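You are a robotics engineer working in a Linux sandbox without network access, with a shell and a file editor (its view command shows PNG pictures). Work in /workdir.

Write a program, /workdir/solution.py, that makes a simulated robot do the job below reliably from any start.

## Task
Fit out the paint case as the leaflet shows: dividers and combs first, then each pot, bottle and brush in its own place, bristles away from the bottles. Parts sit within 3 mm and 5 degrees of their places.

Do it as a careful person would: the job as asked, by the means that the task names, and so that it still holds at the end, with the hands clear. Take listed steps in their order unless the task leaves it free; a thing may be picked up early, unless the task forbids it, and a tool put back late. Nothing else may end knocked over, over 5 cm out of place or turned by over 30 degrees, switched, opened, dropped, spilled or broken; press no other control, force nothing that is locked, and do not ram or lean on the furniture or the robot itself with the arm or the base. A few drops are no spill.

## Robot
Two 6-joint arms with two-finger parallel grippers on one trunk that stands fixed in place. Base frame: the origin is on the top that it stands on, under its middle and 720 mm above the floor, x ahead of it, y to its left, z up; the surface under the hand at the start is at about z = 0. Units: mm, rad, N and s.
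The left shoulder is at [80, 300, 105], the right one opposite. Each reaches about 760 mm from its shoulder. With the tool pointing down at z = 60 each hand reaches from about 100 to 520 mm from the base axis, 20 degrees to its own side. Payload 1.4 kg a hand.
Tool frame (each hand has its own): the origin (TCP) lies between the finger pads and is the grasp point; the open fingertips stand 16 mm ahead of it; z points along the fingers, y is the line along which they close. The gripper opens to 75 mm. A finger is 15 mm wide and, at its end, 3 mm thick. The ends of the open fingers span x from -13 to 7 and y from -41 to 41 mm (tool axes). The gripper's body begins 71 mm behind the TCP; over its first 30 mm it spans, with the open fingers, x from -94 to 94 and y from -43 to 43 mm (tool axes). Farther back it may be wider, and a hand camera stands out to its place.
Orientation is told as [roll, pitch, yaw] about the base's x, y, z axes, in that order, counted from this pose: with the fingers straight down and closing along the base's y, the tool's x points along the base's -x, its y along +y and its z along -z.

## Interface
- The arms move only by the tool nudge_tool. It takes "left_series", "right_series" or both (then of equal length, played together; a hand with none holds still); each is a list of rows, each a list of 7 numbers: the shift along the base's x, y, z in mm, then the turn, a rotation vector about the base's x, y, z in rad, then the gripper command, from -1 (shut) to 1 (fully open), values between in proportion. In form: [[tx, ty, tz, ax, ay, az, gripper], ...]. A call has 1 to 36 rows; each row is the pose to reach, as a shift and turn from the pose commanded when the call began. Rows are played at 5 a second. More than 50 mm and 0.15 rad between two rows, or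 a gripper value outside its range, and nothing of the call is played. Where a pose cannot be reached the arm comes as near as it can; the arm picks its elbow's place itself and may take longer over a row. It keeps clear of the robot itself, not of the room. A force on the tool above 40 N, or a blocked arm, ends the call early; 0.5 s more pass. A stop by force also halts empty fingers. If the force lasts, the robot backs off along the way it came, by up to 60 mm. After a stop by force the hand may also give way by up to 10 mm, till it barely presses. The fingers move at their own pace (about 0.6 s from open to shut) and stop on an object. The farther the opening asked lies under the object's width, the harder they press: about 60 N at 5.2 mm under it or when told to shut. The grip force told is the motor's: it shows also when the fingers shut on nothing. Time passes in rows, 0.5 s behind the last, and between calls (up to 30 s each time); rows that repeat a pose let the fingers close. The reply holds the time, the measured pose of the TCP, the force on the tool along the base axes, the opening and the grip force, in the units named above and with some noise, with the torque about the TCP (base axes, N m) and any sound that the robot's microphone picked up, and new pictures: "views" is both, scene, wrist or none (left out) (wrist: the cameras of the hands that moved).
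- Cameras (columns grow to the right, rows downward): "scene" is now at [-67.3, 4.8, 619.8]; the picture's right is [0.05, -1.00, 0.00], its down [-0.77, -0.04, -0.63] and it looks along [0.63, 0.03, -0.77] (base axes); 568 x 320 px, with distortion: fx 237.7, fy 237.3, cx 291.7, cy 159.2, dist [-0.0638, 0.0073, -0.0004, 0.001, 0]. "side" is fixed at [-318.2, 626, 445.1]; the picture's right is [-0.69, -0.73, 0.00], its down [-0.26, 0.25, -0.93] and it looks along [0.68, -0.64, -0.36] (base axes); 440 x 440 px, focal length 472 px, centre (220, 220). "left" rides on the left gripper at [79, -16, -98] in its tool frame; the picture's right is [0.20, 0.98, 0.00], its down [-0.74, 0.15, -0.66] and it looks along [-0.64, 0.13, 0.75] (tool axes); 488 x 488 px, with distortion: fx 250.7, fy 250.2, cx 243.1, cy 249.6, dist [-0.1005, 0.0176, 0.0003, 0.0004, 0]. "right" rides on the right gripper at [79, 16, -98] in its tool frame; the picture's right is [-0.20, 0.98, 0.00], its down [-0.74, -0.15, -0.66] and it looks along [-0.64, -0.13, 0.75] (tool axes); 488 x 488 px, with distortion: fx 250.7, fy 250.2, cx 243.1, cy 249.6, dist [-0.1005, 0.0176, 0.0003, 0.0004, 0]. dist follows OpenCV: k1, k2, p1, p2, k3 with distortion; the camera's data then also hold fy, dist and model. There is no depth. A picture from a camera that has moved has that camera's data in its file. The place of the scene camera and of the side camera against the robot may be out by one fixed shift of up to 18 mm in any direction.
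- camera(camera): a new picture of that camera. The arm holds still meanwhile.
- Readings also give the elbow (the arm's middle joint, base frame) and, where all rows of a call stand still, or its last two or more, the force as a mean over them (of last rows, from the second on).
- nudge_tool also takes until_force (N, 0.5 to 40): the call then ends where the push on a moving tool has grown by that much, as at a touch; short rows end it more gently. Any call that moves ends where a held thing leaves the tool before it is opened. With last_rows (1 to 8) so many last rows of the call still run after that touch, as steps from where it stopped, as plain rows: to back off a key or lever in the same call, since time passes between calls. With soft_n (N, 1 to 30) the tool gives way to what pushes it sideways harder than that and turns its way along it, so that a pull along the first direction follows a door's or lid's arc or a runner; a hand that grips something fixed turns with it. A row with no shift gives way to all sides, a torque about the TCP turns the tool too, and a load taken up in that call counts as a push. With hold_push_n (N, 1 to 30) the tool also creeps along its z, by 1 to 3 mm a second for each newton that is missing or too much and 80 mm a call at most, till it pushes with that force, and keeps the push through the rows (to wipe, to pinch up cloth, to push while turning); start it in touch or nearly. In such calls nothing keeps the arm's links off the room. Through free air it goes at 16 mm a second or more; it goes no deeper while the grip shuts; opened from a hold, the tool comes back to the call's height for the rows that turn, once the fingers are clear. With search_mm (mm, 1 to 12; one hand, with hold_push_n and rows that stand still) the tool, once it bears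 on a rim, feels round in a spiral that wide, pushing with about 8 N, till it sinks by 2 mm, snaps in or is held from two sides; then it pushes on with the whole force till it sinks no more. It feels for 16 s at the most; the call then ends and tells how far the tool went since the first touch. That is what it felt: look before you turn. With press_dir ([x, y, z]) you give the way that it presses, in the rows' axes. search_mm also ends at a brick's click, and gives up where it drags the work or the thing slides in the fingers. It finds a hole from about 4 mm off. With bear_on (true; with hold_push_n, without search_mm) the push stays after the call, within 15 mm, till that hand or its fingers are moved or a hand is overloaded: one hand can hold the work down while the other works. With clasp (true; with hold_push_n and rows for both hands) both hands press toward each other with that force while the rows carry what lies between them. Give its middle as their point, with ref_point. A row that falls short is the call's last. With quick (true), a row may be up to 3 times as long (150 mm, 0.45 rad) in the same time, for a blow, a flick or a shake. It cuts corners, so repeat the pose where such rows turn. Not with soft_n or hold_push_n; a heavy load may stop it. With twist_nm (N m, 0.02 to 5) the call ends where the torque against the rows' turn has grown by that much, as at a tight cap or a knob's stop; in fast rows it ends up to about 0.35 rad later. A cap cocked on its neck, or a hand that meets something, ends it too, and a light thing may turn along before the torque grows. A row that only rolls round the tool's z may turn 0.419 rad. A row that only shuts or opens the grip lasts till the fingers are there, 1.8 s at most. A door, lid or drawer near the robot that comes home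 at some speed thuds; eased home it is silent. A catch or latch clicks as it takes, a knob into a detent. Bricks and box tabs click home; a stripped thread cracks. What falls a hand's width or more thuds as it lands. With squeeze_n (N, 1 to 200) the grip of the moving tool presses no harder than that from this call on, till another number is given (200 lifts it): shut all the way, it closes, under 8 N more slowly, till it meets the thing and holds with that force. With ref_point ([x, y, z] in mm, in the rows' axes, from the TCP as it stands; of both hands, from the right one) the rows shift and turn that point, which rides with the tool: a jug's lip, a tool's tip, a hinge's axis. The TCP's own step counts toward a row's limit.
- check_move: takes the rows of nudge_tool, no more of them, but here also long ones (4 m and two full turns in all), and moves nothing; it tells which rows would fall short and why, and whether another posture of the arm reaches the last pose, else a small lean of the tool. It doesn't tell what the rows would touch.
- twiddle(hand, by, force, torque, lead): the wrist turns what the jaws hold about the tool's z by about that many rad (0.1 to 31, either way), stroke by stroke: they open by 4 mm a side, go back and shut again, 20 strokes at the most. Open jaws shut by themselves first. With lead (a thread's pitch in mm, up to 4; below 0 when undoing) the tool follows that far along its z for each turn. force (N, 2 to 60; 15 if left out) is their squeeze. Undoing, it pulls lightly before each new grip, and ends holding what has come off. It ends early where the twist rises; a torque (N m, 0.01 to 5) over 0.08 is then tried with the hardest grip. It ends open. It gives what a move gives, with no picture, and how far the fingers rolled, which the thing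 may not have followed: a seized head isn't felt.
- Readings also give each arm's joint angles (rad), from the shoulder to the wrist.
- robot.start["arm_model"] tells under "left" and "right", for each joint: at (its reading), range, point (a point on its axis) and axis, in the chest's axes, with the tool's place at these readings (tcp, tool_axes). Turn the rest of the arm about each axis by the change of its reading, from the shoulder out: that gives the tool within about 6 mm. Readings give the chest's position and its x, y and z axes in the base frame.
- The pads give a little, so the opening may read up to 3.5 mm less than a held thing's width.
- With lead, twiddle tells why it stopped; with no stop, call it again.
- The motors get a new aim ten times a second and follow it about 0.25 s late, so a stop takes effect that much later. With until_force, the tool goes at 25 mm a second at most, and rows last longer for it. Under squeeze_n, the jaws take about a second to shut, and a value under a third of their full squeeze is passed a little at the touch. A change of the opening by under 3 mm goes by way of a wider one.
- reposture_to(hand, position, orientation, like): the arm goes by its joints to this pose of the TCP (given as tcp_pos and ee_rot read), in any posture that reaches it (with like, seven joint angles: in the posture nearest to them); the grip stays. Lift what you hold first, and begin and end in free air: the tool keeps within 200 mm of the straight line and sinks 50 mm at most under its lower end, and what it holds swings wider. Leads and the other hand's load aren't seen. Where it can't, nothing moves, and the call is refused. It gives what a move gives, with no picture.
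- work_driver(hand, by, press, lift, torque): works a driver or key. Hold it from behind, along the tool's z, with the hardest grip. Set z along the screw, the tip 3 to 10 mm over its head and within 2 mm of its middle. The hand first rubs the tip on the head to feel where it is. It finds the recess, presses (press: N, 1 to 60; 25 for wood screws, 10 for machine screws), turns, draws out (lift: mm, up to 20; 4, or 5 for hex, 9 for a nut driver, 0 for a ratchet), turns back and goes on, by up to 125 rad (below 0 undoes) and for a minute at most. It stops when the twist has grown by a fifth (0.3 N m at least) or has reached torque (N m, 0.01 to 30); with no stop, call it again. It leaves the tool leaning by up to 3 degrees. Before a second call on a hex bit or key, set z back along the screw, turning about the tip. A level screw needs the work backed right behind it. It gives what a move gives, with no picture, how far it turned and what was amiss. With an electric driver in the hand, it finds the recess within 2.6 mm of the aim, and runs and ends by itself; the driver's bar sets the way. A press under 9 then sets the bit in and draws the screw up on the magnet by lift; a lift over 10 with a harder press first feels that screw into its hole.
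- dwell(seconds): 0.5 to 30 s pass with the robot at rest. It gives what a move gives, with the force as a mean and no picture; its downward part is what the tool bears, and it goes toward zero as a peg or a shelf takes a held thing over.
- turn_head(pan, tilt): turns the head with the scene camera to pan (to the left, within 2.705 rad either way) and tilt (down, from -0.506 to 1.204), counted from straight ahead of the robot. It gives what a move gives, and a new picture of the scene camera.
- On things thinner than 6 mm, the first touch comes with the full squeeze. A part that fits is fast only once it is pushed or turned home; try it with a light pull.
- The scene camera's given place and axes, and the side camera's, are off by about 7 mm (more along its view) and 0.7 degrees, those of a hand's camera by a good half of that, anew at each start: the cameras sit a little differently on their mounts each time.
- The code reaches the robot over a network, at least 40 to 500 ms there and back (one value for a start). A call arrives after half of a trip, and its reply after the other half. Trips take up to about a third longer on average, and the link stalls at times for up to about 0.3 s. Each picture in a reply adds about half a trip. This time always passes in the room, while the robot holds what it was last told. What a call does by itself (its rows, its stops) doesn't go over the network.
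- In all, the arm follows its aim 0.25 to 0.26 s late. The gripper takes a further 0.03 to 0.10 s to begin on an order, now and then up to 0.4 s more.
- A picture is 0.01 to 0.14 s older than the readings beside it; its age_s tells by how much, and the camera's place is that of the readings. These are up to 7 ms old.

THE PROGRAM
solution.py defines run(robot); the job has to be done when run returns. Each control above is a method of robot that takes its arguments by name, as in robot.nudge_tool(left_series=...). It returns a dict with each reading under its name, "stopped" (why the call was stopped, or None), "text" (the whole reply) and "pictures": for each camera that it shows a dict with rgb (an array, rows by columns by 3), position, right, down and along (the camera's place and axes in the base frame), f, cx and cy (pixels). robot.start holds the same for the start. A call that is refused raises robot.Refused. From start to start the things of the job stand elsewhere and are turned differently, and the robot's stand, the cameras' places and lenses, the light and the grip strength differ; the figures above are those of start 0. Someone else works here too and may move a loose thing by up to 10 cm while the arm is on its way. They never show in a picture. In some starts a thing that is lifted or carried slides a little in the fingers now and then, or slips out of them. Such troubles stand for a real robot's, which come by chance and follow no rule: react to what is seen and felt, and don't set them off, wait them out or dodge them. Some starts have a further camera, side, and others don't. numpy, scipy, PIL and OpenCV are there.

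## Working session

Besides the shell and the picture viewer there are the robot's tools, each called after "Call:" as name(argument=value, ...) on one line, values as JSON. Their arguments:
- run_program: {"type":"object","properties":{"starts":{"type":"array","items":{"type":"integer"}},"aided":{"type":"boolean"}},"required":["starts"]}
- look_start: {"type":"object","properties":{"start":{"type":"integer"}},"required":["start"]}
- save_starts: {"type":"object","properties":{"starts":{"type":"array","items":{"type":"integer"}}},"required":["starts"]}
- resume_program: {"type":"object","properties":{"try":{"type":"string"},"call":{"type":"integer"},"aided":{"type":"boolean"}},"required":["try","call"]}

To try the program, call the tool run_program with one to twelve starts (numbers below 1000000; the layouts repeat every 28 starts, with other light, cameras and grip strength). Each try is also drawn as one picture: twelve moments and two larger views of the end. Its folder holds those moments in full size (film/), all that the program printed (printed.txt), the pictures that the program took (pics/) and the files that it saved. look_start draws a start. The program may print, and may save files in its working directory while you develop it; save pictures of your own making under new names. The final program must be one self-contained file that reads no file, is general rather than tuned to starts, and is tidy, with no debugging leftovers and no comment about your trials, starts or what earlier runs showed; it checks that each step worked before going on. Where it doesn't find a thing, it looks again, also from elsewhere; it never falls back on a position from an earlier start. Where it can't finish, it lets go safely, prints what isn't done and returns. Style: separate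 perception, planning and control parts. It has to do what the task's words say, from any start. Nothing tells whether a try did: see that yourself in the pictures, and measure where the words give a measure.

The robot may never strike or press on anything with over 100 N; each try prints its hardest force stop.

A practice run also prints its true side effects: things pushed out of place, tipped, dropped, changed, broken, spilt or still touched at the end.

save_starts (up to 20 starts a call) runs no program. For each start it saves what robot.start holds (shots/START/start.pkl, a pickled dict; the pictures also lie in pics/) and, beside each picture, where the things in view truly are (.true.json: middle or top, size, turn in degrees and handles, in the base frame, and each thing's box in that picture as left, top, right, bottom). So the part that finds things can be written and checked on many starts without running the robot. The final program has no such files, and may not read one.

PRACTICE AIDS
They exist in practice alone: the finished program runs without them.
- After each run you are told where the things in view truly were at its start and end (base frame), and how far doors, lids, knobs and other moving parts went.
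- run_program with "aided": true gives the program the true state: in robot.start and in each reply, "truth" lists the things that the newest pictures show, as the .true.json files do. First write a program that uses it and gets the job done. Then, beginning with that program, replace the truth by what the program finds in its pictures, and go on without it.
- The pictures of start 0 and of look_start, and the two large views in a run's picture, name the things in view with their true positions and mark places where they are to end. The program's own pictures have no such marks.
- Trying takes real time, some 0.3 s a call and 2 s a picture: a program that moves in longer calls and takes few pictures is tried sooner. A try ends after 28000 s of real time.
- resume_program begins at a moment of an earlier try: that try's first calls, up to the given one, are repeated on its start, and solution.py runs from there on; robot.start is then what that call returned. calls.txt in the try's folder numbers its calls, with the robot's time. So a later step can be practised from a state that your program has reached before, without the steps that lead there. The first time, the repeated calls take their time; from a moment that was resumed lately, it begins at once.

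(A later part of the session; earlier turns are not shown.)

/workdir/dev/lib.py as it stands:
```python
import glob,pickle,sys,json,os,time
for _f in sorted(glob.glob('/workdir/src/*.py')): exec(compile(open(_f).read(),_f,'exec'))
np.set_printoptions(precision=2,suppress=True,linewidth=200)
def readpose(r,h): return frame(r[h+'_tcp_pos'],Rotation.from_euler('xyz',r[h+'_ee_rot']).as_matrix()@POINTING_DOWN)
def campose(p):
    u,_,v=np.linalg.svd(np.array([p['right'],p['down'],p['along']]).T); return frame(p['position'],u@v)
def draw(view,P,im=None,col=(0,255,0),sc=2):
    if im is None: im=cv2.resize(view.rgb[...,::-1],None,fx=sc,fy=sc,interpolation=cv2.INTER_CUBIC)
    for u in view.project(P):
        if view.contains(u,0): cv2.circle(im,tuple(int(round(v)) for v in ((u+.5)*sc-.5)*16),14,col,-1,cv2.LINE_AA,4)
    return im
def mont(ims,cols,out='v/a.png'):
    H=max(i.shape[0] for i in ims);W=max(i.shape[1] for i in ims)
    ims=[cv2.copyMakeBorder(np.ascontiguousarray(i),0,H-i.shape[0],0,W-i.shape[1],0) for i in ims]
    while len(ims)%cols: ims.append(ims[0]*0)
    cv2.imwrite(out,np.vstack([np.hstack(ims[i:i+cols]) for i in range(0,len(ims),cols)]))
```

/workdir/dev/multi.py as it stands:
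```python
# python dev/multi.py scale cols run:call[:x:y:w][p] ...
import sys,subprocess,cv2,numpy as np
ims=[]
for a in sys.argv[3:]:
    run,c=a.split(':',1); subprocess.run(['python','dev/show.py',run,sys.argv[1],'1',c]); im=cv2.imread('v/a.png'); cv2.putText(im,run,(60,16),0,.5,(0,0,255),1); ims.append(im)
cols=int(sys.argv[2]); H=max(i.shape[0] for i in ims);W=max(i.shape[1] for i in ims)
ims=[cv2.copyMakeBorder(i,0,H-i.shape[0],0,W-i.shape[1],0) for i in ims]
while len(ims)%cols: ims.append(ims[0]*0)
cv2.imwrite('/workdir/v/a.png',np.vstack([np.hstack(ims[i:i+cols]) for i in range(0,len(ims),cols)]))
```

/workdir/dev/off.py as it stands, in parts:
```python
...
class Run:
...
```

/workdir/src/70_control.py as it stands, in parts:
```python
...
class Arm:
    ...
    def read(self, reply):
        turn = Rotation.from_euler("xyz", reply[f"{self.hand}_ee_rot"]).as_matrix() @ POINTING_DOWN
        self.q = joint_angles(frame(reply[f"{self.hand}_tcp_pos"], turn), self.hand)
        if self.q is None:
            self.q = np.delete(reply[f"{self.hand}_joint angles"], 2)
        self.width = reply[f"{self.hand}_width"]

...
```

Call:
run_program(starts=[12,13,14,15,16,17,18,19], aided=true)

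```text
start 12: the program ran to its end; ended at 1781 s after 853 calls; force stops 0; side effects: none; picture: runs/036_start12/film.png
truly, at the start (base frame, mm): wooden paint case middle [371.0, 0.0, 22.0], turned -90.0 degrees; long divider middle [156.0, -43.0, 20.0], turned -93.0 degrees; short divider middle [489.0, 371.0, 20.0], turned -97.0 degrees; short divider middle [485.0, 335.0, 20.0], turned -97.0 degrees; short divider middle [481.0, 300.0, 20.0], turned -97.0 degrees; short divider middle [476.0, 264.0, 20.0], turned -97.0 degrees; short divider middle [472.0, 228.0, 20.0], turned -97.0 degrees; brush comb middle [253.0, 9.0, 15.0], turned -1.0 degrees; brush comb middle [42.0, -103.0, 15.0], turned -9.0 degrees; red paint pot middle [294.0, -347.0, 28.0], turned 163.0 degrees; orange paint pot middle [227.0, -180.0, 28.0], turned -87.0 degrees; yellow paint pot middle [208.0, -403.0, 28.0], turned 15.0 degrees; green paint pot middle [171.0, -240.0, 28.0], turned -62.0 degrees; blue paint pot middle [164.0, -328.0, 28.0], turned 153.0 degrees; purple paint pot middle [339.0, -283.0, 28.0], turned -160.0 degrees; oil bottle middle [459.0, -208.0, 37.0], turned -179.0 degrees
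truly, at the end (base frame, mm): wooden paint case middle [371.0, 0.0, 22.0], turned -90.0 degrees; long divider middle [408.0, 0.0, 27.0], turned -90.0 degrees; short divider middle [426.0, 90.0, 27.0], turned -91.0 degrees; short divider middle [427.0, 45.0, 27.0], turned -90.0 degrees; short divider middle [481.0, 304.0, 20.0], turned -97.0 degrees; short divider middle [477.0, 268.0, 20.0], turned -97.0 degrees; short divider middle [472.0, 232.0, 20.0], turned -97.0 degrees; brush comb middle [253.0, 9.0, 15.0], turned -1.0 degrees; brush comb middle [42.0, -103.0, 15.0], turned -9.0 degrees; red paint pot middle [432.0, 114.0, 40.0], turned -90.0 degrees; orange paint pot middle [434.0, 68.0, 40.0], turned -89.0 degrees; yellow paint pot middle [208.0, -403.0, 28.0], turned 15.0 degrees; green paint pot middle [171.0, -240.0, 28.0], turned -62.0 degrees; blue paint pot middle [164.0, -328.0, 28.0], turned 153.0 degrees; purple paint pot middle [433.0, -114.0, 40.0], turned -75.0 degrees; oil bottle middle [312.0, -110.0, 49.0], turned -149.0 degrees
Try 1: injected slip.
The red pot slipped out of the fingers.
Try 2: the red pot isn't in its place.
Try 1: injected slip.
The orange pot slipped out of the fingers.
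Try 1: injected slip.
The purple pot slipped out of the fingers.
Try 2: the purple pot can't be lined up with its place.
Try 3: the purple pot doesn't show in its place.
Try 4: the purple pot is nowhere to be seen.
Try 5: the purple pot is nowhere to be seen.
Not done: short divider 3, short divider 4, short divider 5, comb 1, comb 2, yellow pot, green pot, blue pot, purple pot, brown bottle, black brush, blue brush, green brush, red brush.
calls 853 wall 2691

start 13: the program ran to its end; ended at 1369 s after 678 calls; force stops 0; side effects: none; picture: runs/036_start13/film.png
truly, at the start (base frame, mm): wooden paint case middle [376.0, 218.0, 22.0], turned -91.0 degrees; long divider middle [199.0, 182.0, 20.0], turned -90.0 degrees; short divider middle [446.0, 590.0, 20.0], turned -77.0 degrees; short divider middle [455.0, 555.0, 20.0], turned -77.0 degrees; short divider middle [463.0, 520.0, 20.0], turned -77.0 degrees; short divider middle [471.0, 485.0, 20.0], turned -77.0 degrees; short divider middle [479.0, 450.0, 20.0], turned -77.0 degrees; brush comb middle [227.0, 328.0, 15.0], turned 2.0 degrees; brush comb middle [366.0, -3.0, 15.0], turned 59.0 degrees; red paint pot middle [142.0, -200.0, 28.0], turned 138.0 degrees; orange paint pot middle [378.0, -117.0, 28.0], turned -154.0 degrees; yellow paint pot middle [131.0, -124.0, 28.0], turned -99.0 degrees; green paint pot middle [283.0, -47.0, 28.0], turned -90.0 degrees; blue paint pot middle [96.0, 57.0, 28.0], turned 106.0 degrees; purple paint pot middle [284.0, -142.0, 28.0], turned -87.0 degrees; oil bottle middle [121.0, -63.0, 37.0], turned 47.0 degrees
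truly, at the end (base frame, mm): wooden paint case middle [376.0, 218.0, 22.0], turned -91.0 degrees; long divider middle [413.0, 218.0, 27.0], turned -91.0 degrees; short divider middle [433.0, 308.0, 27.0], turned -91.0 degrees; short divider middle [432.0, 263.0, 27.0], turned -91.0 degrees; short divider middle [463.0, 521.0, 20.0], turned -77.0 degrees; short divider middle [471.0, 486.0, 20.0], turned -77.0 degrees; short divider middle [479.0, 451.0, 20.0], turned -77.0 degrees; brush comb middle [227.0, 328.0, 15.0], turned 2.0 degrees; brush comb middle [366.0, -3.0, 15.0], turned 59.0 degrees; red paint pot middle [440.0, 330.0, 40.0], turned 43.0 degrees; orange paint pot middle [439.0, 286.0, 40.0], turned 68.0 degrees; yellow paint pot middle [131.0, -124.0, 28.0], turned -99.0 degrees; green paint pot middle [283.0, -47.0, 28.0], turned -90.0 degrees; blue paint pot middle [96.0, 57.0, 28.0], turned 106.0 degrees; purple paint pot middle [438.0, 105.0, 40.0], turned 172.0 degrees; oil bottle middle [121.0, -63.0, 37.0], turned 47.0 degrees
Try 1: injected slip.
The red pot slipped out of the fingers.
Try 1: injected slip.
The orange pot slipped out of the fingers.
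Try 1: injected slip.
The brown bottle slipped out of the fingers.
Try 2: the brown bottle isn't in its place.
Try 1: injected slip.
The purple pot slipped out of the fingers.
Try 2: the purple pot isn't in its place.
Not done: short divider 3, short divider 4, short divider 5, comb 1, comb 2, yellow pot, green pot, blue pot, oil bottle, black brush, blue brush, green brush, red brush.
calls 678 wall 2196

start 14: the program ran to its end; ended at 1366 s after 816 calls; force stops 0; side effects: none; picture: runs/036_start14/film.png
truly, at the start (base frame, mm): wooden paint case middle [372.0, 33.0, 22.0], turned -88.0 degrees; long divider middle [188.0, 50.0, 20.0], turned -90.0 degrees; short divider middle [442.0, 450.0, 20.0], turned -110.0 degrees; short divider middle [430.0, 416.0, 20.0], turned -110.0 degrees; short divider middle [417.0, 382.0, 20.0], turned -110.0 degrees; short divider middle [405.0, 349.0, 20.0], turned -110.0 degrees; short divider middle [392.0, 315.0, 20.0], turned -110.0 degrees; brush comb middle [238.0, 102.0, 15.0], turned -1.0 degrees; brush comb middle [70.0, 83.0, 15.0], turned 65.0 degrees; red paint pot middle [228.0, -112.0, 28.0], turned 103.0 degrees; orange paint pot middle [519.0, -235.0, 28.0], turned -84.0 degrees; yellow paint pot middle [100.0, -88.0, 28.0], turned -55.0 degrees; green paint pot middle [163.0, -170.0, 28.0], turned -33.0 degrees; blue paint pot middle [296.0, -177.0, 28.0], turned -65.0 degrees; purple paint pot middle [174.0, -304.0, 28.0], turned 161.0 degrees; oil bottle middle [377.0, -337.0, 37.0], turned 179.0 degrees
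truly, at the end (base frame, mm): wooden paint case middle [372.0, 32.0, 22.0], turned -88.0 degrees; long divider middle [409.0, 34.0, 27.0], turned -88.0 degrees; short divider middle [425.0, 124.0, 27.0], turned -88.0 degrees; short divider middle [426.0, 80.0, 27.0], turned -89.0 degrees; short divider middle [417.0, 382.0, 20.0], turned -110.0 degrees; short divider middle [405.0, 348.0, 20.0], turned -110.0 degrees; short divider middle [393.0, 317.0, 20.0], turned -110.0 degrees; brush comb middle [238.0, 102.0, 15.0], turned -1.0 degrees; brush comb middle [70.0, 83.0, 15.0], turned 65.0 degrees; red paint pot middle [432.0, 149.0, 40.0], turned 71.0 degrees; orange paint pot middle [432.0, 102.0, 40.0], turned -124.0 degrees; yellow paint pot middle [433.0, 58.0, 40.0], turned 127.0 degrees; green paint pot middle [163.0, -170.0, 28.0], turned -33.0 degrees; blue paint pot middle [296.0, -177.0, 28.0], turned -65.0 degrees; purple paint pot middle [174.0, -304.0, 28.0], turned 161.0 degrees; oil bottle middle [377.0, -337.0, 37.0], turned 179.0 degrees
Try 1: the long divider doesn't go in.
Try 2: the long divider doesn't go in.
Try 1: injected slip.
The red pot slipped out of the fingers.
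Try 1: injected slip.
The orange pot slipped out of the fingers.
Try 1: injected slip.
The brown bottle slipped out of the fingers.
Try 2: the brown bottle is out of reach.
Try 1: injected slip.
The yellow pot slipped out of the fingers.
Not done: short divider 3, short divider 4, short divider 5, comb 1, comb 2, green pot, blue pot, purple pot, oil bottle, black brush, blue brush, green brush, red brush.
calls 816 wall 2330

start 15: the program ran to its end; ended at 1514 s after 1043 calls; force stops 0; side effects: none; picture: runs/036_start15/film.png
truly, at the start (base frame, mm): wooden paint case middle [366.0, 215.0, 22.0], turned -94.0 degrees; long divider middle [167.0, 206.0, 20.0], turned -106.0 degrees; short divider middle [430.0, 560.0, 20.0], turned -106.0 degrees; short divider middle [420.0, 525.0, 20.0], turned -106.0 degrees; short divider middle [411.0, 490.0, 20.0], turned -106.0 degrees; short divider middle [401.0, 456.0, 20.0], turned -106.0 degrees; short divider middle [391.0, 421.0, 20.0], turned -106.0 degrees; brush comb middle [232.0, 260.0, 15.0], turned 176.0 degrees; brush comb middle [233.0, 138.0, 15.0], turned 6.0 degrees; red paint pot middle [308.0, 20.0, 28.0], turned 110.0 degrees; orange paint pot middle [66.0, 153.0, 28.0], turned 122.0 degrees; yellow paint pot middle [129.0, -64.0, 28.0], turned -164.0 degrees; green paint pot middle [339.0, -87.0, 28.0], turned 64.0 degrees; blue paint pot middle [265.0, -97.0, 28.0], turned 79.0 degrees; purple paint pot middle [223.0, -179.0, 28.0], turned 132.0 degrees; oil bottle middle [372.0, -21.0, 37.0], turned -142.0 degrees
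truly, at the end (base frame, mm): wooden paint case middle [366.0, 215.0, 22.0], turned -94.0 degrees; long divider middle [404.0, 213.0, 27.0], turned 86.0 degrees; short divider middle [428.0, 302.0, 27.0], turned -95.0 degrees; short divider middle [425.0, 257.0, 27.0], turned -95.0 degrees; short divider middle [411.0, 494.0, 20.0], turned -106.0 degrees; short divider middle [401.0, 459.0, 20.0], turned -106.0 degrees; short divider middle [392.0, 425.0, 20.0], turned -106.0 degrees; brush comb middle [232.0, 260.0, 15.0], turned 176.0 degrees; brush comb middle [233.0, 138.0, 15.0], turned 6.0 degrees; red paint pot middle [436.0, 323.0, 40.0], turned -50.0 degrees; orange paint pot middle [431.0, 278.0, 40.0], turned -124.0 degrees; yellow paint pot middle [128.0, -64.0, 28.0], turned -164.0 degrees; green paint pot middle [339.0, -87.0, 28.0], turned 64.0 degrees; blue paint pot middle [266.0, -96.0, 28.0], turned 79.0 degrees; purple paint pot middle [420.0, 99.0, 40.0], turned 128.0 degrees; oil bottle middle [300.0, 109.0, 49.0], turned -152.0 degrees
Try 1: injected slip.
The long divider slipped out of the fingers.
Try 2: the long divider sticks.
Try 1: the left arm was stopped: stopped in row 4 (left hand): the held thing left the tool; the commanded pose is now the measured one.
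The red pot slipped out of the fingers.
Try 2: injected slip.
The red pot slipped out of the fingers.
Try 1: injected slip.
The orange pot slipped out of the fingers.
Try 1: injected slip.
The oil bottle slipped out of the fingers.
Try 1: the left arm was stopped: stopped in row 8 (left hand): the held thing left the tool; the commanded pose is now the measured one.
The purple pot slipped out of the fingers.
Try 2: the purple pot wasn't gripped.
Not done: short divider 3, short divider 4, short divider 5, comb 1, comb 2, yellow pot, green pot, blue pot, brown bottle, black brush, blue brush, green brush, red brush.
calls 1043 wall 2595

start 16: the program ran to its end; ended at 943 s after 452 calls; force stops 0; side effects: none; picture: runs/036_start16/film.png
truly, at the start (base frame, mm): wooden paint case middle [374.0, 83.0, 22.0], turned -87.0 degrees; long divider middle [163.0, 136.0, 20.0], turned -92.0 degrees; short divider middle [413.0, 499.0, 20.0], turned -71.0 degrees; short divider middle [425.0, 465.0, 20.0], turned -71.0 degrees; short divider middle [437.0, 431.0, 20.0], turned -71.0 degrees; short divider middle [448.0, 397.0, 20.0], turned -71.0 degrees; short divider middle [460.0, 363.0, 20.0], turned -71.0 degrees; brush comb middle [237.0, 168.0, 15.0], turned -167.0 degrees; brush comb middle [233.0, 9.0, 15.0], turned -1.0 degrees; red paint pot middle [64.0, -150.0, 28.0], turned -26.0 degrees; orange paint pot middle [256.0, -267.0, 28.0], turned 72.0 degrees; yellow paint pot middle [444.0, -144.0, 28.0], turned -118.0 degrees; green paint pot middle [370.0, -344.0, 28.0], turned -65.0 degrees; blue paint pot middle [423.0, -270.0, 28.0], turned 38.0 degrees; purple paint pot middle [360.0, -128.0, 28.0], turned 163.0 degrees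; oil bottle middle [126.0, -80.0, 37.0], turned -131.0 degrees
truly, at the end (base frame, mm): wooden paint case middle [374.0, 83.0, 22.0], turned -87.0 degrees; long divider middle [411.0, 84.0, 27.0], turned 93.0 degrees; short divider middle [425.0, 176.0, 27.0], turned -87.0 degrees; short divider middle [427.0, 130.0, 27.0], turned -87.0 degrees; short divider middle [436.0, 434.0, 20.0], turned -72.0 degrees; short divider middle [447.0, 399.0, 20.0], turned -71.0 degrees; short divider middle [458.0, 365.0, 20.0], turned -71.0 degrees; brush comb middle [237.0, 168.0, 15.0], turned -167.0 degrees; brush comb middle [233.0, 9.0, 15.0], turned -1.0 degrees; red paint pot middle [432.0, 200.0, 40.0], turned 78.0 degrees; orange paint pot middle [433.0, 153.0, 40.0], turned 129.0 degrees; yellow paint pot middle [444.0, -144.0, 28.0], turned -118.0 degrees; green paint pot middle [370.0, -344.0, 28.0], turned -65.0 degrees; blue paint pot middle [423.0, -270.0, 28.0], turned 38.0 degrees; purple paint pot middle [442.0, -26.0, 40.0], turned 175.0 degrees; oil bottle middle [321.0, -31.0, 49.0], turned 157.0 degrees
Try 1: the long divider doesn't go in.
Try 1: injected slip.
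The red pot slipped out of the fingers.
Try 1: injected slip.
The orange pot slipped out of the fingers.
Try 1: injected slip.
The purple pot slipped out of the fingers.
Not done: short divider 3, short divider 4, short divider 5, comb 1, comb 2, yellow pot, green pot, blue pot, brown bottle, black brush, blue brush, green brush, red brush.
calls 452 wall 1559

start 17: the program ran to its end; ended at 412 s after 152 calls; force stops 0; side effects: none; picture: runs/036_start17/film.png
truly, at the start (base frame, mm): wooden paint case middle [369.0, 120.0, 22.0], turned -91.0 degrees; long divider middle [196.0, 141.0, 20.0], turned -93.0 degrees; short divider middle [398.0, 470.0, 20.0], turned -79.0 degrees; short divider middle [405.0, 435.0, 20.0], turned -79.0 degrees; short divider middle [413.0, 399.0, 20.0], turned -79.0 degrees; short divider middle [420.0, 364.0, 20.0], turned -79.0 degrees; short divider middle [427.0, 329.0, 20.0], turned -79.0 degrees; brush comb middle [242.0, 216.0, 15.0], turned -1.0 degrees; brush comb middle [239.0, 5.0, 15.0], turned 2.0 degrees; red paint pot middle [456.0, -323.0, 28.0], turned 99.0 degrees; orange paint pot middle [364.0, -335.0, 28.0], turned -108.0 degrees; yellow paint pot middle [407.0, -136.0, 28.0], turned -13.0 degrees; green paint pot middle [265.0, -170.0, 28.0], turned 179.0 degrees; blue paint pot middle [204.0, -202.0, 28.0], turned 38.0 degrees; purple paint pot middle [489.0, -138.0, 28.0], turned 63.0 degrees; oil bottle middle [84.0, 99.0, 37.0], turned -127.0 degrees
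truly, at the end (base frame, mm): wooden paint case middle [369.0, 120.0, 22.0], turned -91.0 degrees; long divider middle [220.0, 136.0, 10.0], turned -93.0 degrees; short divider middle [398.0, 470.0, 20.0], turned -79.0 degrees; short divider middle [405.0, 435.0, 20.0], turned -79.0 degrees; short divider middle [413.0, 399.0, 20.0], turned -79.0 degrees; short divider middle [420.0, 364.0, 20.0], turned -79.0 degrees; short divider middle [427.0, 329.0, 20.0], turned -79.0 degrees; brush comb middle [254.0, 215.0, 6.0], turned -4.0 degrees; brush comb middle [246.0, 5.0, 6.0], turned -5.0 degrees; red paint pot middle [456.0, -323.0, 28.0], turned 99.0 degrees; orange paint pot middle [364.0, -335.0, 28.0], turned -108.0 degrees; yellow paint pot middle [407.0, -136.0, 28.0], turned -13.0 degrees; green paint pot middle [265.0, -170.0, 28.0], turned 179.0 degrees; blue paint pot middle [204.0, -202.0, 28.0], turned 38.0 degrees; purple paint pot middle [489.0, -138.0, 28.0], turned 63.0 degrees; oil bottle middle [84.0, 99.0, 37.0], turned -127.0 degrees
Try 1: injected slip.
The long divider slipped out of the fingers.
Try 2: the long divider is out of reach.
Try 3: the long divider is out of reach.
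Not done: long divider, short divider 1, short divider 2, short divider 3, short divider 4, short divider 5, comb 1, comb 2, red pot, orange pot, yellow pot, green pot, blue pot, purple pot, brown bottle, oil bottle, black brush, blue brush, green brush, red brush.
calls 152 wall 755

start 18: the program ran to its end; ended at 402 s after 156 calls; force stops 0; side effects: none; picture: runs/036_start18/film.png
truly, at the start (base frame, mm): wooden paint case middle [380.0, 195.0, 22.0], turned -93.0 degrees; long divider middle [204.0, 201.0, 20.0], turned -87.0 degrees; short divider middle [430.0, 583.0, 20.0], turned -100.0 degrees; short divider middle [424.0, 548.0, 20.0], turned -100.0 degrees; short divider middle [418.0, 512.0, 20.0], turned -100.0 degrees; short divider middle [412.0, 477.0, 20.0], turned -100.0 degrees; short divider middle [406.0, 441.0, 20.0], turned -100.0 degrees; brush comb middle [249.0, 280.0, 15.0], turned 178.0 degrees; brush comb middle [124.0, 183.0, 15.0], turned 122.0 degrees; red paint pot middle [461.0, -151.0, 28.0], turned -174.0 degrees; orange paint pot middle [502.0, -95.0, 28.0], turned 6.0 degrees; yellow paint pot middle [423.0, -39.0, 28.0], turned -106.0 degrees; green paint pot middle [254.0, -21.0, 28.0], turned 132.0 degrees; blue paint pot middle [108.0, -163.0, 28.0], turned -47.0 degrees; purple paint pot middle [115.0, 31.0, 28.0], turned -102.0 degrees; oil bottle middle [257.0, -118.0, 37.0], turned 62.0 degrees
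truly, at the end (base frame, mm): wooden paint case middle [380.0, 195.0, 22.0], turned -93.0 degrees; long divider middle [398.0, 189.0, 31.0], turned -95.0 degrees; short divider middle [430.0, 583.0, 20.0], turned -100.0 degrees; short divider middle [424.0, 548.0, 20.0], turned -100.0 degrees; short divider middle [418.0, 512.0, 20.0], turned -100.0 degrees; short divider middle [412.0, 477.0, 20.0], turned -100.0 degrees; short divider middle [406.0, 441.0, 20.0], turned -100.0 degrees; brush comb middle [249.0, 280.0, 15.0], turned 178.0 degrees; brush comb middle [124.0, 183.0, 15.0], turned 122.0 degrees; red paint pot middle [461.0, -151.0, 28.0], turned -174.0 degrees; orange paint pot middle [502.0, -95.0, 28.0], turned 6.0 degrees; yellow paint pot middle [423.0, -39.0, 28.0], turned -106.0 degrees; green paint pot middle [254.0, -21.0, 28.0], turned 132.0 degrees; blue paint pot middle [108.0, -163.0, 28.0], turned -47.0 degrees; purple paint pot middle [115.0, 31.0, 28.0], turned -102.0 degrees; oil bottle middle [257.0, -118.0, 37.0], turned 62.0 degrees
Try 1: injected slip.
The long divider slipped out of the fingers.
Try 2: the long divider is out of reach.
Try 3: the long divider is out of reach.
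Not done: long divider, short divider 1, short divider 2, short divider 3, short divider 4, short divider 5, comb 1, comb 2, red pot, orange pot, yellow pot, green pot, blue pot, purple pot, brown bottle, oil bottle, black brush, blue brush, green brush, red brush.
calls 156 wall 694

start 19: the program ran to its end; ended at 1195 s after 533 calls; force stops 0; side effects: none; picture: runs/036_start19/film.png
truly, at the start (base frame, mm): wooden paint case middle [382.0, 227.0, 22.0], turned -91.0 degrees; long divider middle [152.0, 206.0, 20.0], turned -92.0 degrees; short divider middle [425.0, 548.0, 20.0], turned -99.0 degrees; short divider middle [419.0, 513.0, 20.0], turned -99.0 degrees; short divider middle [414.0, 477.0, 20.0], turned -99.0 degrees; short divider middle [408.0, 442.0, 20.0], turned -99.0 degrees; short divider middle [402.0, 406.0, 20.0], turned -99.0 degrees; brush comb middle [237.0, 329.0, 15.0], turned -20.0 degrees; brush comb middle [217.0, -2.0, 15.0], turned 34.0 degrees; red paint pot middle [232.0, 120.0, 28.0], turned 162.0 degrees; orange paint pot middle [379.0, 40.0, 28.0], turned -84.0 degrees; yellow paint pot middle [89.0, -114.0, 28.0], turned -178.0 degrees; green paint pot middle [136.0, -42.0, 28.0], turned -34.0 degrees; blue paint pot middle [64.0, 153.0, 28.0], turned -120.0 degrees; purple paint pot middle [347.0, -155.0, 28.0], turned -148.0 degrees; oil bottle middle [424.0, -137.0, 37.0], turned 4.0 degrees
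truly, at the end (base frame, mm): wooden paint case middle [381.0, 228.0, 22.0], turned -90.0 degrees; long divider middle [417.0, 227.0, 27.0], turned 90.0 degrees; short divider middle [437.0, 317.0, 27.0], turned -90.0 degrees; short divider middle [437.0, 272.0, 27.0], turned -90.0 degrees; short divider middle [414.0, 480.0, 20.0], turned -99.0 degrees; short divider middle [408.0, 446.0, 20.0], turned -99.0 degrees; short divider middle [402.0, 409.0, 20.0], turned -99.0 degrees; brush comb middle [237.0, 329.0, 15.0], turned -20.0 degrees; brush comb middle [217.0, -2.0, 15.0], turned 34.0 degrees; red paint pot middle [444.0, 344.0, 40.0], turned 114.0 degrees; orange paint pot middle [444.0, 292.0, 40.0], turned 138.0 degrees; yellow paint pot middle [443.0, 250.0, 40.0], turned -134.0 degrees; green paint pot middle [136.0, -42.0, 28.0], turned -34.0 degrees; blue paint pot middle [64.0, 153.0, 28.0], turned -120.0 degrees; purple paint pot middle [347.0, -155.0, 28.0], turned -148.0 degrees; oil bottle middle [424.0, -137.0, 37.0], turned 4.0 degrees
Try 1: injected slip.
The red pot slipped out of the fingers.
Try 2: the red pot is nowhere to be seen.
Try 1: injected slip.
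The orange pot slipped out of the fingers.
Try 1: injected slip.
The yellow pot slipped out of the fingers.
Not done: short divider 3, short divider 4, short divider 5, comb 1, comb 2, green pot, blue pot, purple pot, oil bottle, black brush, blue brush, green brush, red brush.
calls 533 wall 1953
```

```bash
cd /workdir; for s in 12 13 14 15 16 19; do echo "== $s"; grep -E "DROPPED|made out|TROUBLE|swept|found|plan (red|orange|yellow|green|blue|purple|brown|oil)" runs/036_start$s/log.txt | awk '$1>40' | cut -c1-150; done
```

```text
== 12
173 plan red pot right 2.49 False [ 0.    0.   56.    0.   -0.75  0.  ]
187 DROPPED red pot row 12 of 18 [455.28  -2.45 173.03]
187 TROUBLE red pot injected slip
201 made out red pot True [426.81 -76.6   50.47] [-0.77 -0.02  0.64]
201 plan red pot left 1.25 False [ 0.   0.  56.   0.  -0.3  0. ]
236 TROUBLE red pot the red pot isn't in its place
240 plan red pot left 0.16 False [ 0.   0.  56.   0.  -0.3  0. ]
260 plan orange pot left 0.37 False [ 0.    0.   56.    0.   -0.45  0.  ]
271 DROPPED orange pot row 5 of 11 [381.44 -43.65 129.68]
271 TROUBLE orange pot injected slip
290 made out orange pot True [353.73 -91.87  56.22] [-0. -0.  1.]
290 plan orange pot left 1.11 False [ 0.    0.   56.    0.   -0.45  0.  ]
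317 plan oil bottle right 0.34 False [ 0.    0.   50.    0.   -0.45  0.  ]
341 plan purple pot right 0.14 False [ 0.   0.  56.   0.  -0.3  0. ]
351 DROPPED purple pot row 4 of 10 [ 424.5  -145.49  167.6 ]
351 TROUBLE purple pot injected slip
366 made out purple pot True [ 463.66 -197.99   16.21] [-1.   -0.08 -0.01]
509 plan purple pot right 2.71 True [ 4.77  0.   49.12  0.    0.75  0.  ]
554 plan purple pot right 0.31 False [ 0.   0.  56.   0.  -0.3  0. ]
574 TROUBLE purple pot the purple pot can't be lined up with its place
586 plan purple pot right 0.38 False [ 0.    0.   56.    0.   -0.45  0.  ]
625 TROUBLE purple pot the purple pot doesn't show in its place
639 made out purple pot False [ 433.94 -115.91   38.82] [0.   0.01 1.  ]
698 TROUBLE purple pot the purple pot is nowhere to be seen
715 made out purple pot False [ 433.81 -115.13   39.38] [-0.  0.  1.]
844 TROUBLE purple pot the purple pot is nowhere to be seen
== 13
182 plan red pot left 1.71 False [ 0.    0.   56.    0.   -0.75  0.  ]
194 DROPPED red pot row 10 of 21 [436.54  61.46 134.18]
194 TROUBLE red pot injected slip
207 made out red pot True [463.16   0.11  19.61] [-1.    0.04 -0.04]
217 plan red pot left 2.45 True [ 4.77  0.   41.12  0.    0.75  0.  ]
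235 plan red pot left 0.17 False [ 0.    0.   56.    0.   -0.15  0.  ]
257 plan orange pot left 0.46 False [ 0.    0.   56.    0.   -0.45  0.  ]
267 DROPPED orange pot row 3 of 15 [438.9   -9.1  138.54]
267 TROUBLE orange pot injected slip
281 made out orange pot True [441.59 -70.29  30.77] [0. 0. 1.]
281 plan orange pot left 0.69 False [ 0.   0.  56.   0.  -0.6  0. ]
302 plan brown bottle right 0.61 False [ 0.   0.  50.   0.  -0.6  0. ]
316 DROPPED brown bottle row 3 of 10 [386.35 -50.68 120.51]
316 TROUBLE brown bottle injected slip
329 made out brown bottle True [358.74 -63.04  13.78] [-0.24  0.97 -0.  ]
335 plan brown bottle right 2.57 True [ 6.98  0.   35.45  0.    1.65  0.  ]
481 plan brown bottle right 2.04 True [ 4.77  0.   49.12  0.    0.75  0.  ]
515 plan brown bottle left 0.37 False [ 0.    0.   50.    0.   -0.15  0.  ]
545 TROUBLE brown bottle the brown bottle isn't in its place
549 plan brown bottle left 0.42 False [ 0.    0.   50.    0.   -0.15  0.  ]
575 plan purple pot left 0.41 False [ 0.    0.   56.    0.   -0.45  0.  ]
587 DROPPED purple pot row 7 of 15 [392.02  -6.07 125.85]
587 TROUBLE purple pot injected slip
602 made out purple pot True [357.72 -92.07  20.79] [-0.14 -0.99  0.05]
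602 plan purple pot right 2.40 False [ 0.   0.  56.   0.  -0.9  0. ]
642 TROUBLE purple pot the purple pot isn't in its place
646 plan purple pot left 0.37 False [ 0.   0.  56.   0.  -0.3  0. ]
== 14
141 TROUBLE long divider the long divider doesn't go in
172 TROUBLE long divider the long divider doesn't go in
294 plan red pot left 0.15 False [ 0.   0.  56.   0.  -0.3  0. ]
305 DROPPED red pot row 8 of 11 [428.56 136.58 127.41]
305 TROUBLE red pot injected slip
318 made out red pot True [405.83  67.68  67.97] [0.01 0.01 1.  ]
318 plan red pot left 1.74 False [ 0.   0.  56.   0.  -0.3  0. ]
345 plan orange pot right 1.50 False [ 0.   0.  56.   0.  -0.6  0. ]
359 DROPPED orange pot row 5 of 13 [516.91 -85.08 164.6 ]
359 TROUBLE orange pot injected slip
372 made out orange pot True [ 432.54 -144.42   16.1 ] [-0.99  0.16  0.01]
390 plan orange pot right 1.17 True [-9.    0.   28.2   1.21 -1.21 -1.21]
449 plan orange pot right 2.59 True [-6.07  0.   47.48  0.   -1.05  0.  ]
465 plan orange pot left 0.13 False [ 0.   0.  56.   0.  -0.3  0. ]
495 plan brown bottle right 0.10 False [ 0.    0.   50.    0.   -0.15  0.  ]
509 DROPPED brown bottle row 2 of 10 [ 381.57 -176.22  116.16]
509 TROUBLE brown bottle injected slip
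523 made out brown bottle True [ 429.98 -206.39   10.94] [0.94 0.33 0.01]
525 plan brown bottle None inf False None
527 plan brown bottle None inf False None
527 TROUBLE brown bottle the brown bottle is out of reach
543 made out brown bottle True [ 429.14 -206.31   10.66] [ 0.93  0.37 -0.03]
560 plan brown bottle right 3.89 True [-6.98  0.   15.45 -0.   -1.65 -0.  ]
577 plan brown bottle right 3.05 False [ 0.   0.  50.   0.  -0.9  0. ]
600 plan yellow pot left 0.99 False [ 0.    0.   56.    0.   -0.45  0.  ]
617 DROPPED yellow pot row 6 of 12 [344.88 -19.37 131.69]
617 TROUBLE yellow pot injected slip
631 made out yellow pot True [241.63 -64.99  19.21] [-1.   -0.04  0.01]
759 plan yellow pot left 1.72 True [-6.07  0.   47.48  0.   -1.05  0.  ]
777 plan yellow pot left 0.45 False [ 0.    0.   56.    0.   -0.45  0.  ]
== 15
131 DROPPED long divider row 8 of 11 [399.34 147.31 114.63]
131 TROUBLE long divider injected slip
170 TROUBLE long divider the long divider sticks
404 plan red pot left 0.25 False [ 0.   0.  56.   0.  -0.3  0. ]
411 TROUBLE red pot the left arm was stopped: stopped in row 4 (left hand): the held thing left the tool; the commanded pose is now the measured one
429 made out red pot True [309.51  19.02  28.71] [0.01 0.   1.  ]
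429 plan red pot left 1.05 False [ 0.   0.  56.   0.  -0.3  0. ]
442 DROPPED red pot row 13 of 15 [440.57 323.67 131.4 ]
442 TROUBLE red pot injected slip
456 made out red pot True [437.62 332.2   52.82] [0.03 0.78 0.62]
456 plan red pot left 2.98 False [ 0.    0.   56.    0.   -0.75  0.  ]
482 plan orange pot left 1.57 False [ 0.  0. 56.  0.  0.  0.]
603 plan orange pot left 2.35 False [ 0.   0.  56.   0.   0.2  0. ]
615 DROPPED orange pot row 9 of 19 [323.36 193.85 164.88]
615 TROUBLE orange pot injected slip
629 made out orange pot True [376.03 255.61  30.17] [ 0.44 -0.9  -0.  ]
645 plan orange pot left 1.07 True [-9.    0.   28.2  -1.21 -1.21  1.21]
704 plan orange pot right 3.11 True [ 4.77  0.   49.12  0.    0.75  0.  ]
727 plan orange pot left 0.23 False [ 0.   0.  56.   0.  -0.3  0. ]
756 plan oil bottle right 0.39 False [ 0.    0.   50.    0.   -0.45  0.  ]
772 DROPPED oil bottle row 3 of 9 [303.21  94.15 204.12]
772 TROUBLE oil bottle injected slip
791 made out oil bottle True [289.81  96.54  55.52] [-0.36 -0.67  0.65]
791 plan oil bottle right 1.66 False [ 0.   0.  50.   0.  -0.3  0. ]
818 plan purple pot left 0.44 False [ 0.    0.   56.    0.   -0.45  0.  ]
831 TROUBLE purple pot the left arm was stopped: stopped in row 8 (left hand): the held thing left the tool; the commanded pose is now the measured on
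849 made out purple pot True [ 243.94 -224.27   19.11] [ 0.36 -0.93  0.01]
849 plan purple pot right 2.17 False [ 0.   0.  56.   0.  -0.9  0. ]
860 TROUBLE purple pot the purple pot wasn't gripped
877 made out purple pot True [ 132.39 -107.94   17.06] [0.81 0.59 0.05]
919 plan purple pot right 2.02 True [-9.    0.   28.2  -1.21 -1.21  1.21]
988 plan purple pot right 1.76 True [ 4.77  0.   49.12  0.    0.75  0.  ]
1005 plan purple pot left 0.23 False [ 0.   0.  56.   0.  -0.3  0. ]
== 16
127 TROUBLE long divider the long divider doesn't go in
195 plan red pot left 1.20 False [ 0.    0.   56.    0.   -0.45  0.  ]
206 DROPPED red pot row 4 of 15 [266.96 -74.24 129.79]
206 TROUBLE red pot injected slip
226 made out red pot True [ 203.37 -118.57   29.56] [ 0.03 -0.01  1.  ]
255 plan red pot left 0.62 False [ 0.    0.   56.    0.   -0.45  0.  ]
287 plan orange pot left 1.03 False [ 0.    0.   56.    0.   -0.75  0.  ]
298 DROPPED orange pot row 4 of 16 [ 374.8  -148.73  147.88]
298 TROUBLE orange pot injected slip
315 made out orange pot True [ 384.33 -222.42   18.45] [-0.97  0.24 -0.03]
323 plan orange pot left 2.45 True [ 4.77  0.   31.12  0.    0.75  0.  ]
343 plan orange pot left 0.16 False [ 0.   0.  56.   0.  -0.3  0. ]
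371 plan oil bottle right 0.51 False [ 0.    0.   50.    0.   -0.45  0.  ]
397 plan purple pot right 0.28 False [ 0.    0.   56.    0.   -0.45  0.  ]
408 DROPPED purple pot row 6 of 9 [442.63 -30.12 135.43]
408 TROUBLE purple pot injected slip
419 plan purple pot left 1.52 False [ 0.   0.  56.   0.  -0.6  0. ]
== 19
176 plan red pot left 0.11 False [ 0.    0.   56.    0.   -0.15  0.  ]
187 DROPPED red pot row 12 of 14 [440.77 340.18 132.32]
187 TROUBLE red pot injected slip
200 made out red pot False [443.62 340.25  40.29] [-0.   -0.01  1.  ]
324 TROUBLE red pot the red pot is nowhere to be seen
343 made out red pot True [447.69 296.44  52.38] [ 0.79 -0.01  0.61]
376 plan red pot left 1.95 True [-6.07  0.   47.48  0.   -1.05  0.  ]
392 plan red pot left 0.96 False [ 0.   0.  56.   0.  -0.3  0. ]
412 plan orange pot left 0.16 False [ 0.    0.   56.    0.   -0.15  0.  ]
423 DROPPED orange pot row 10 of 11 [444.88 291.25 134.32]
423 TROUBLE orange pot injected slip
430 plan orange pot left 2.05 False [ 0.    0.   56.    0.   -0.45  0.  ]
459 plan brown bottle right 0.50 False [ 0.   0.  50.   0.  -0.6  0. ]
483 plan yellow pot left 1.09 False [ 0.   0.  56.   0.  -0.3  0. ]
500 DROPPED yellow pot row 19 of 20 [442.47 248.37 135.31]
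500 TROUBLE yellow pot injected slip
507 plan yellow pot left 1.97 False [ 0.    0.   56.    0.   -0.15  0.  ]
```

```bash
cd /workdir; awk '$1>=509 && $1<=640' runs/036_start12/log.txt | cut -c1-170 | grep -v "locate \[.\(case\|rack\|stand\|divider rack\|comb\|yellow\|green\|blue\|brown\|brush\)" | head -70; python - <<'EOF'
exec(open('dev/off.py').read())
r=Run('036_start12'); print([c for c in r.shots if 500<c<720])
r=Run('036_start19'); print([c for c in r.shots if 180<c<345])
EOF
```

```text
509 plan purple pot right 2.71 True [ 4.77  0.   49.12  0.    0.75  0.  ]
512   locate ['purple pot'] e0.55 c0.61 s0.93 sh0.36 [ 2.64  1.87  4.2   3.16  0.02 -0.  ] 0.7s
515 at grip [-0.79 -0.39 -2.92 -0.01  0.19  0.13]
516 width 35.20 [-0.38 -0.09 -2.43 -0.01  0.14  0.13]
521   locate ['purple pot'] e0.51 c0.29 s0.56 sh0.85 [ 1.46  0.07 -3.45 -0.04 -2.03 -0.  ] 0.6s
521   locate ['purple pot'] e0.53 c0.36 s0.55 sh0.87 [-0.1   0.09 -2.73 -0.03 -0.1  -0.  ] 0.3s
521   locate ['purple pot'] e0.51 c0.29 s0.56 sh0.85 [ 1.46  0.07 -3.45 -0.04 -2.03 -0.  ] 0.4s
521   locate ['purple pot'] e0.53 c0.29 s0.58 sh0.85 [ 0.04  0.03 -0.13 -0.02 -0.07 -0.  ] 0.4s
554 plan purple pot right 0.31 False [ 0.   0.  56.   0.  -0.3  0. ]
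558   locate ['purple pot'] e0.60 c0.20 s1.22 sh1.00 [ 2.88  5.55 -1.12  0.3  -0.16 -0.  ] 0.8s
560 at grip [-0.55 -0.44 -0.14 -0.25  0.45  0.01]
561 width 34.70 [-0.66 -0.34 -0.12 -0.3   0.55  0.01]
565   locate ['purple pot'] e0.58 c0.39 s0.61 sh0.93 [-2.09  0.05  0.82 -0.03  2.32  0.  ] 0.7s
568   locate ['purple pot'] e0.57 c0.14 s0.63 sh0.93 [-2.09  0.08  0.92 -0.01  2.25  0.  ] 0.6s
571   locate ['purple pot'] e0.57 c0.34 s0.60 sh0.93 [-1.72 -0.02  0.74 -0.03  0.47  0.  ] 0.6s
574   locate ['purple pot'] e0.57 c0.36 s0.64 sh0.93 [-2.05  0.07  0.87 -0.02  2.29  0.  ] 0.6s
574 TROUBLE purple pot the purple pot can't be lined up with its place
581   locate ['purple pot'] e0.66 c0.30 s0.78 sh0.92 [-1.84 -0.05  0.4  -0.    2.84  0.  ] 0.7s
586 plan purple pot right 0.38 False [ 0.    0.   56.    0.   -0.45  0.  ]
589   locate ['purple pot'] e0.61 c0.34 s1.36 sh1.00 [ 1.25 -1.71 -4.31 -0.16 -0.56  0.  ] 0.7s
591 at grip [ 1.25  0.61  1.33 -0.06 -0.4   0.06]
592 width 34.60 [ 1.35  0.42  1.33 -0.06 -0.4   0.06]
596   locate ['purple pot'] e0.59 c0.08 s0.58 sh0.98 [ -7.22   0.32 -10.97   0.07   4.    -0.01] 0.7s
596   locate ['purple pot'] e0.51 c0.10 s0.51 sh0.95 [-2.95  0.21 -0.31  0.02  0.15  0.  ] 0.3s
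596   locate ['purple pot'] e0.59 c0.08 s0.57 sh0.98 [ -7.23   0.34 -10.94   0.08   3.99  -0.01] 0.5s
596   locate ['purple pot'] e0.59 c0.09 s0.61 sh0.98 [-0.21  0.15  0.16  0.07 -0.02  0.  ] 0.4s
599   locate ['purple pot'] e0.52 c0.09 s0.56 sh0.98 [ -6.83   0.08 -11.55   0.06   4.13  -0.01] 0.7s
599   locate ['purple pot'] e0.53 c0.10 s0.56 sh0.95 [-1.57 -0.11 -2.34 -0.03 -0.25  0.  ] 0.4s
599   locate ['purple pot'] e0.52 c0.10 s0.55 sh0.94 [-3.89  0.15  0.06  0.1   2.84 -0.01] 0.5s
599   locate ['purple pot'] e0.57 c0.10 s0.63 sh0.98 [ 1.07  0.16 -0.66  0.11 -1.59  0.  ] 0.5s
602   locate ['purple pot'] e0.59 c0.09 s0.57 sh0.98 [ -7.05   0.36 -10.96  -0.02   2.15   0.  ] 0.6s
602   locate ['purple pot'] e0.50 c0.09 s0.50 sh0.95 [-2.34 -0.06 -1.39  0.04  0.06  0.  ] 0.3s
602   locate ['purple pot'] e0.58 c0.09 s0.57 sh0.98 [ -7.01   0.35 -11.01  -0.02   2.12   0.  ] 0.4s
602   locate ['purple pot'] e0.61 c0.09 s0.62 sh0.98 [-0.24  0.11  0.24 -0.01  0.11  0.  ] 0.4s
605   locate ['purple pot'] e0.65 c0.09 s0.61 sh0.98 [-0.46  0.03  0.04  0.11  1.47 -0.  ] 0.6s
605 checkpoint lined up purple pot wall 1749
608   over [-1.08  0.19 -0.75]
609   step 0 [-0.45 -0.28  0.71] slack 5 [ 0.02 -0.02 -0.02]
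610   home 2.14 [-0.17  0.35  2.15  0.02  0.09  0.09]
615   locate ['purple pot'] e0.54 c0.28 s0.73 sh0.63 [-0.82  0.54 -0.4  -0.55 -0.8   0.  ] 0.3s
615   locate ['purple pot'] e0.57 c0.27 s0.74 sh0.63 [-1.53  1.04  0.23 -0.33 -0.82  0.06] 0.4s
618   locate ['purple pot'] e0.49 c0.16 s0.66 sh0.75 [-0.66 -1.54 -0.46 -1.61  2.37 -0.  ] 0.4s
618   locate ['purple pot'] e0.58 c0.13 s0.74 sh0.78 [ 2.05 -2.61  1.63 -3.93 -3.83 -0.48] 0.5s
621   locate ['purple pot'] e0.63 c0.30 s0.80 sh0.67 [-0.98  1.66  0.32  1.37  0.6  -0.  ] 0.4s
621   locate ['purple pot'] e0.64 c0.30 s0.80 sh0.66 [-1.91  3.29  0.89  2.34  0.81 -0.  ] 0.5s
625   locate ['purple pot'] e0.60 c0.12 s0.90 sh1.00 [ 0.85  1.46  3.31  1.02 -0.5  -0.01] 0.4s
625   locate ['purple pot'] e0.59 c0.12 s0.90 sh1.00 [ 1.53  1.82  5.67  0.83 -0.5   0.02] 0.5s
625 TROUBLE purple pot the purple pot doesn't show in its place
633   locate ['purple pot'] e0.64 c0.24 s0.76 sh0.67 [-0.86  1.03  0.09 -1.33 -0.77 -0.  ] 0.4s
633   locate ['purple pot'] e0.61 c0.26 s0.78 sh0.68 [-2.41  3.72  1.33  2.78  1.25  0.04] 0.5s
633   locate ['purple pot'] e0.62 c0.26 s0.78 sh0.69 [-2.2   3.46  0.98  2.87  1.31  0.  ] 0.4s
633   locate ['purple pot'] e0.54 c0.31 s0.71 sh0.74 [-14.73   6.96   4.27  -0.22  -0.12  -0.  ] 0.4s
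633   locate ['purple pot'] e0.53 c0.30 s0.71 sh0.72 [ 5.96 -1.5   6.48 -0.19  0.01  0.  ] 0.4s
633   locate ['purple pot'] e0.55 c0.31 s0.68 sh0.74 [ -7.06 -20.73   4.39  -0.17  -0.09  -0.  ] 0.4s
633   locate ['purple pot'] e0.55 c0.30 s0.61 sh0.72 [-1.66 26.53  6.23 -0.2   0.01 -0.  ] 0.4s
636   locate ['purple pot'] e0.55 c0.24 s0.70 sh0.73 [-0.28  1.1   1.03  1.22  0.28 -0.  ] 0.4s
636   locate ['purple pot'] e0.62 c0.23 s0.73 sh0.71 [-1.32  3.58  1.21  3.06  1.31  0.04] 0.4s
636   locate ['purple pot'] e0.60 c0.21 s0.73 sh0.71 [-0.5   0.84  0.92 -2.17 -0.21 -0.  ] 0.4s
636   locate ['purple pot'] e0.50 c0.28 s0.68 sh0.75 [-1.07 -2.85  4.33  0.19 -0.08 -0.  ] 0.5s
636   locate ['purple pot'] e0.43 c0.30 s0.57 sh0.73 [-15.14   9.96  -0.97  -0.17  -0.32   0.  ] 0.4s
636   locate ['purple pot'] e0.45 c0.27 s0.56 sh0.74 [ 8.17 18.46  2.62 -0.1   0.02 -0.  ] 0.4s
636   locate ['purple pot'] e0.49 c0.27 s0.56 sh0.75 [24.28  5.47  6.31  0.05  0.1  -0.  ] 0.4s
639   locate ['purple pot'] e0.55 c0.16 s0.68 sh0.72 [-0.41  0.84  0.26 -1.51  0.01 -0.  ] 0.4s
639   locate ['purple pot'] e0.57 c0.18 s0.69 sh0.75 [-0.86  2.9   1.88  2.12  0.74  0.03] 0.5s
639   locate ['purple pot'] e0.58 c0.16 s0.70 sh0.76 [-0.33 -0.21  3.2  -4.61 -0.2  -0.  ] 0.4s
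639   locate ['purple pot'] e0.49 c0.21 s0.64 sh0.77 [-4.62 -0.07  2.3   0.07 -0.05  0.  ] 0.4s
639   locate ['purple pot'] e0.43 c0.21 s0.47 sh0.71 [-19.6   12.47  -3.25  -0.18  -0.27  -0.  ] 0.4s
639   locate ['purple pot'] e0.47 c0.20 s0.56 sh0.76 [ 16.99 -11.34   4.39  -0.03   0.11   0.  ] 0.5s
639   locate ['purple pot'] e0.49 c0.20 s0.57 sh0.76 [14.03 16.26  3.39  0.03  0.05 -0.  ] 0.4s
639   locate ['purple pot'] e0.85 c0.51 s0.93 sh0.36 [-0.48 -7.33 -0.26  0.05  0.    0.  ] 0.3s
[512, 521, 558, 565, 568, 571, 574, 581, 589, 596, 599, 602, 605, 615, 618, 621, 625, 633, 636, 639, 642, 643, 644, 645, 646, 647, 652, 655, 659, 664, 668, 676, 684, 691, 694, 698, 708, 712, 715, 719]
[194, 197, 200, 203, 204, 205, 206, 207, 208, 213, 217, 220, 223, 226, 229, 233, 236, 239, 242, 245, 248, 254, 257, 262, 266, 269, 274, 278, 281, 284, 290, 294, 297, 305, 309, 312, 316, 321, 324, 334, 338, 343]
```

```bash
cd /workdir; grep -E "swarm" runs/036_start12/log.txt | awk '$1==366 || $1==639' | cut -c1-150; python dev/multi.py 0.8 4 036_start12:359 036_start12:362 036_start12:366 036_start12:512 036_start12:558 036_start12:615 036_start12:625 036_start12:639 2>&1 | tail -3;  python - <<'EOF'
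exec(open('dev/off.py').read())
r=Run('036_start12'); print([c for c in r.shots if 340<c<400]); print([x for x in r.R[366]['truth'] if 'purple' in x['name']])
EOF
```

```text
366   swarm [ 463.59 -197.67   15.56] [-0.99 -0.11  0.03] [ 3. 47. 52.] [0.42 0.12 0.24] True
366   swarm [ 463.52 -197.23   15.37] [-1.   -0.09  0.01] [ 8. 61. 44.] [0.42 0.14 0.25] True
366   swarm [ 463.36 -197.11   15.61] [-0.99 -0.09  0.05] [-16.  53.  26.] [0.45 0.12 0.23] True
366   swarm [ 463.15 -197.76   16.11] [-0.99 -0.1   0.06] [-19.  65.  25.] [0.45 0.11 0.22] True
366   swarm [ 463.66 -197.99   16.21] [-1.   -0.08 -0.01] [20. 74. 50.] [0.36 0.12 0.23] True
366   swarm [ 463.54 -197.21   14.62] [-0.99 -0.12  0.05] [-14.  71.  21.] [0.47 0.12 0.23] True
366   swarm [ 463.37 -198.09   16.15] [-1.   -0.07  0.  ] [ 9. 76. 47.] [0.41 0.12 0.25] True
366   swarm [ 462.22 -198.74   17.13] [-1.   -0.08  0.03] [ 2. 38. 22.] [0.39 0.12 0.24] True
366   swarm [ 463.18 -197.94   16.14] [-1.   -0.09  0.02] [12. 64. 44.] [0.39 0.12 0.26] True
366   swarm [ 463.78 -197.37   15.39] [-1.   -0.08  0.01] [10. 69. 42.] [0.41 0.12 0.26] True
366   swarm [ 463.97 -197.8    15.03] [-1.   -0.08  0.  ] [14. 78. 50.] [0.38 0.12 0.27] True
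366   swarm [ 463.24 -198.17   16.16] [-1.   -0.06  0.01] [15. 69. 55.] [0.41 0.12 0.26] True
639   swarm [ 431.34 -115.38   39.93] [0.   0.01 1.  ] [ 12.   4. -24.] [0.22 0.23 0.16] True
639   swarm [ 431.4  -115.93   39.98] [0.01 0.01 1.  ] [  2.   1. -31.] [0.21 0.23 0.15] True
639   swarm [ 436.04 -115.6    36.15] [-0.01 -0.02  1.  ] [  6.  -4. -23.] [0.21 0.23 0.19] True
639   swarm [ 429.98 -114.71   40.46] [ 0.05 -0.01  1.  ] [ 9. -7. -5.] [0.22 0.22 0.17] True
639   swarm [ 431.59 -115.43   40.72] [-0.01  0.01  1.  ] [  7.   6. -22.] [0.21 0.21 0.15] True
639   swarm [ 435.26 -115.56   36.12] [ 0.01 -0.02  1.  ] [-12. -14. -12.] [0.22 0.2  0.19] True
639   swarm [ 431.54 -115.07   40.43] [ 0.01 -0.    1.  ] [ 5.  0. -6.] [0.22 0.21 0.19] True
639   swarm [ 431.46 -115.35   40.04] [0.   0.01 1.  ] [  7.   3. -23.] [0.2  0.2  0.16] True
639   swarm [ 433.17 -115.88   40.3 ] [-0.04  0.03  1.  ] [-2.  6. -9.] [0.23 0.22 0.15] True
639   swarm [ 434.   -114.97   36.7 ] [ 0.05 -0.02  1.  ] [ -9. -23.   2.] [0.22 0.2  0.19] True
639   swarm [ 436.08 -115.8    35.71] [ 0.01 -0.01  1.  ] [ -7. -10. -28.] [0.23 0.23 0.19] True
639   swarm [ 426.49 -113.9    42.52] [ 0.07 -0.06  1.  ] [ -3. -36. -30.] [0.17 0.19 0.18] True
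    c=int(a); im=cv2.imread(files[shots.index(c)]); wrist=im.shape[0]==im.shape[1]
                                  ~~~~~~~~~~~^^^
ValueError: 362 is not in list
[341, 344, 358, 361, 366]
[{'name': 'purple paint pot', 'centre': [464.0, -196.0, 18.0], 'size': [36.0, 36.0, 56.0], 'yaw': -85.0, 'tilt': 90, 'foot_top_z': [-6.0, 43.0]}]
```

```bash
cd /workdir; python dev/multi.py 0.8 4 036_start12:358 036_start12:361 036_start12:366 036_start12:512 036_start12:558 036_start12:615 036_start12:625 036_start12:639 2>&1 | tail -3
```

```text
(no output)
```

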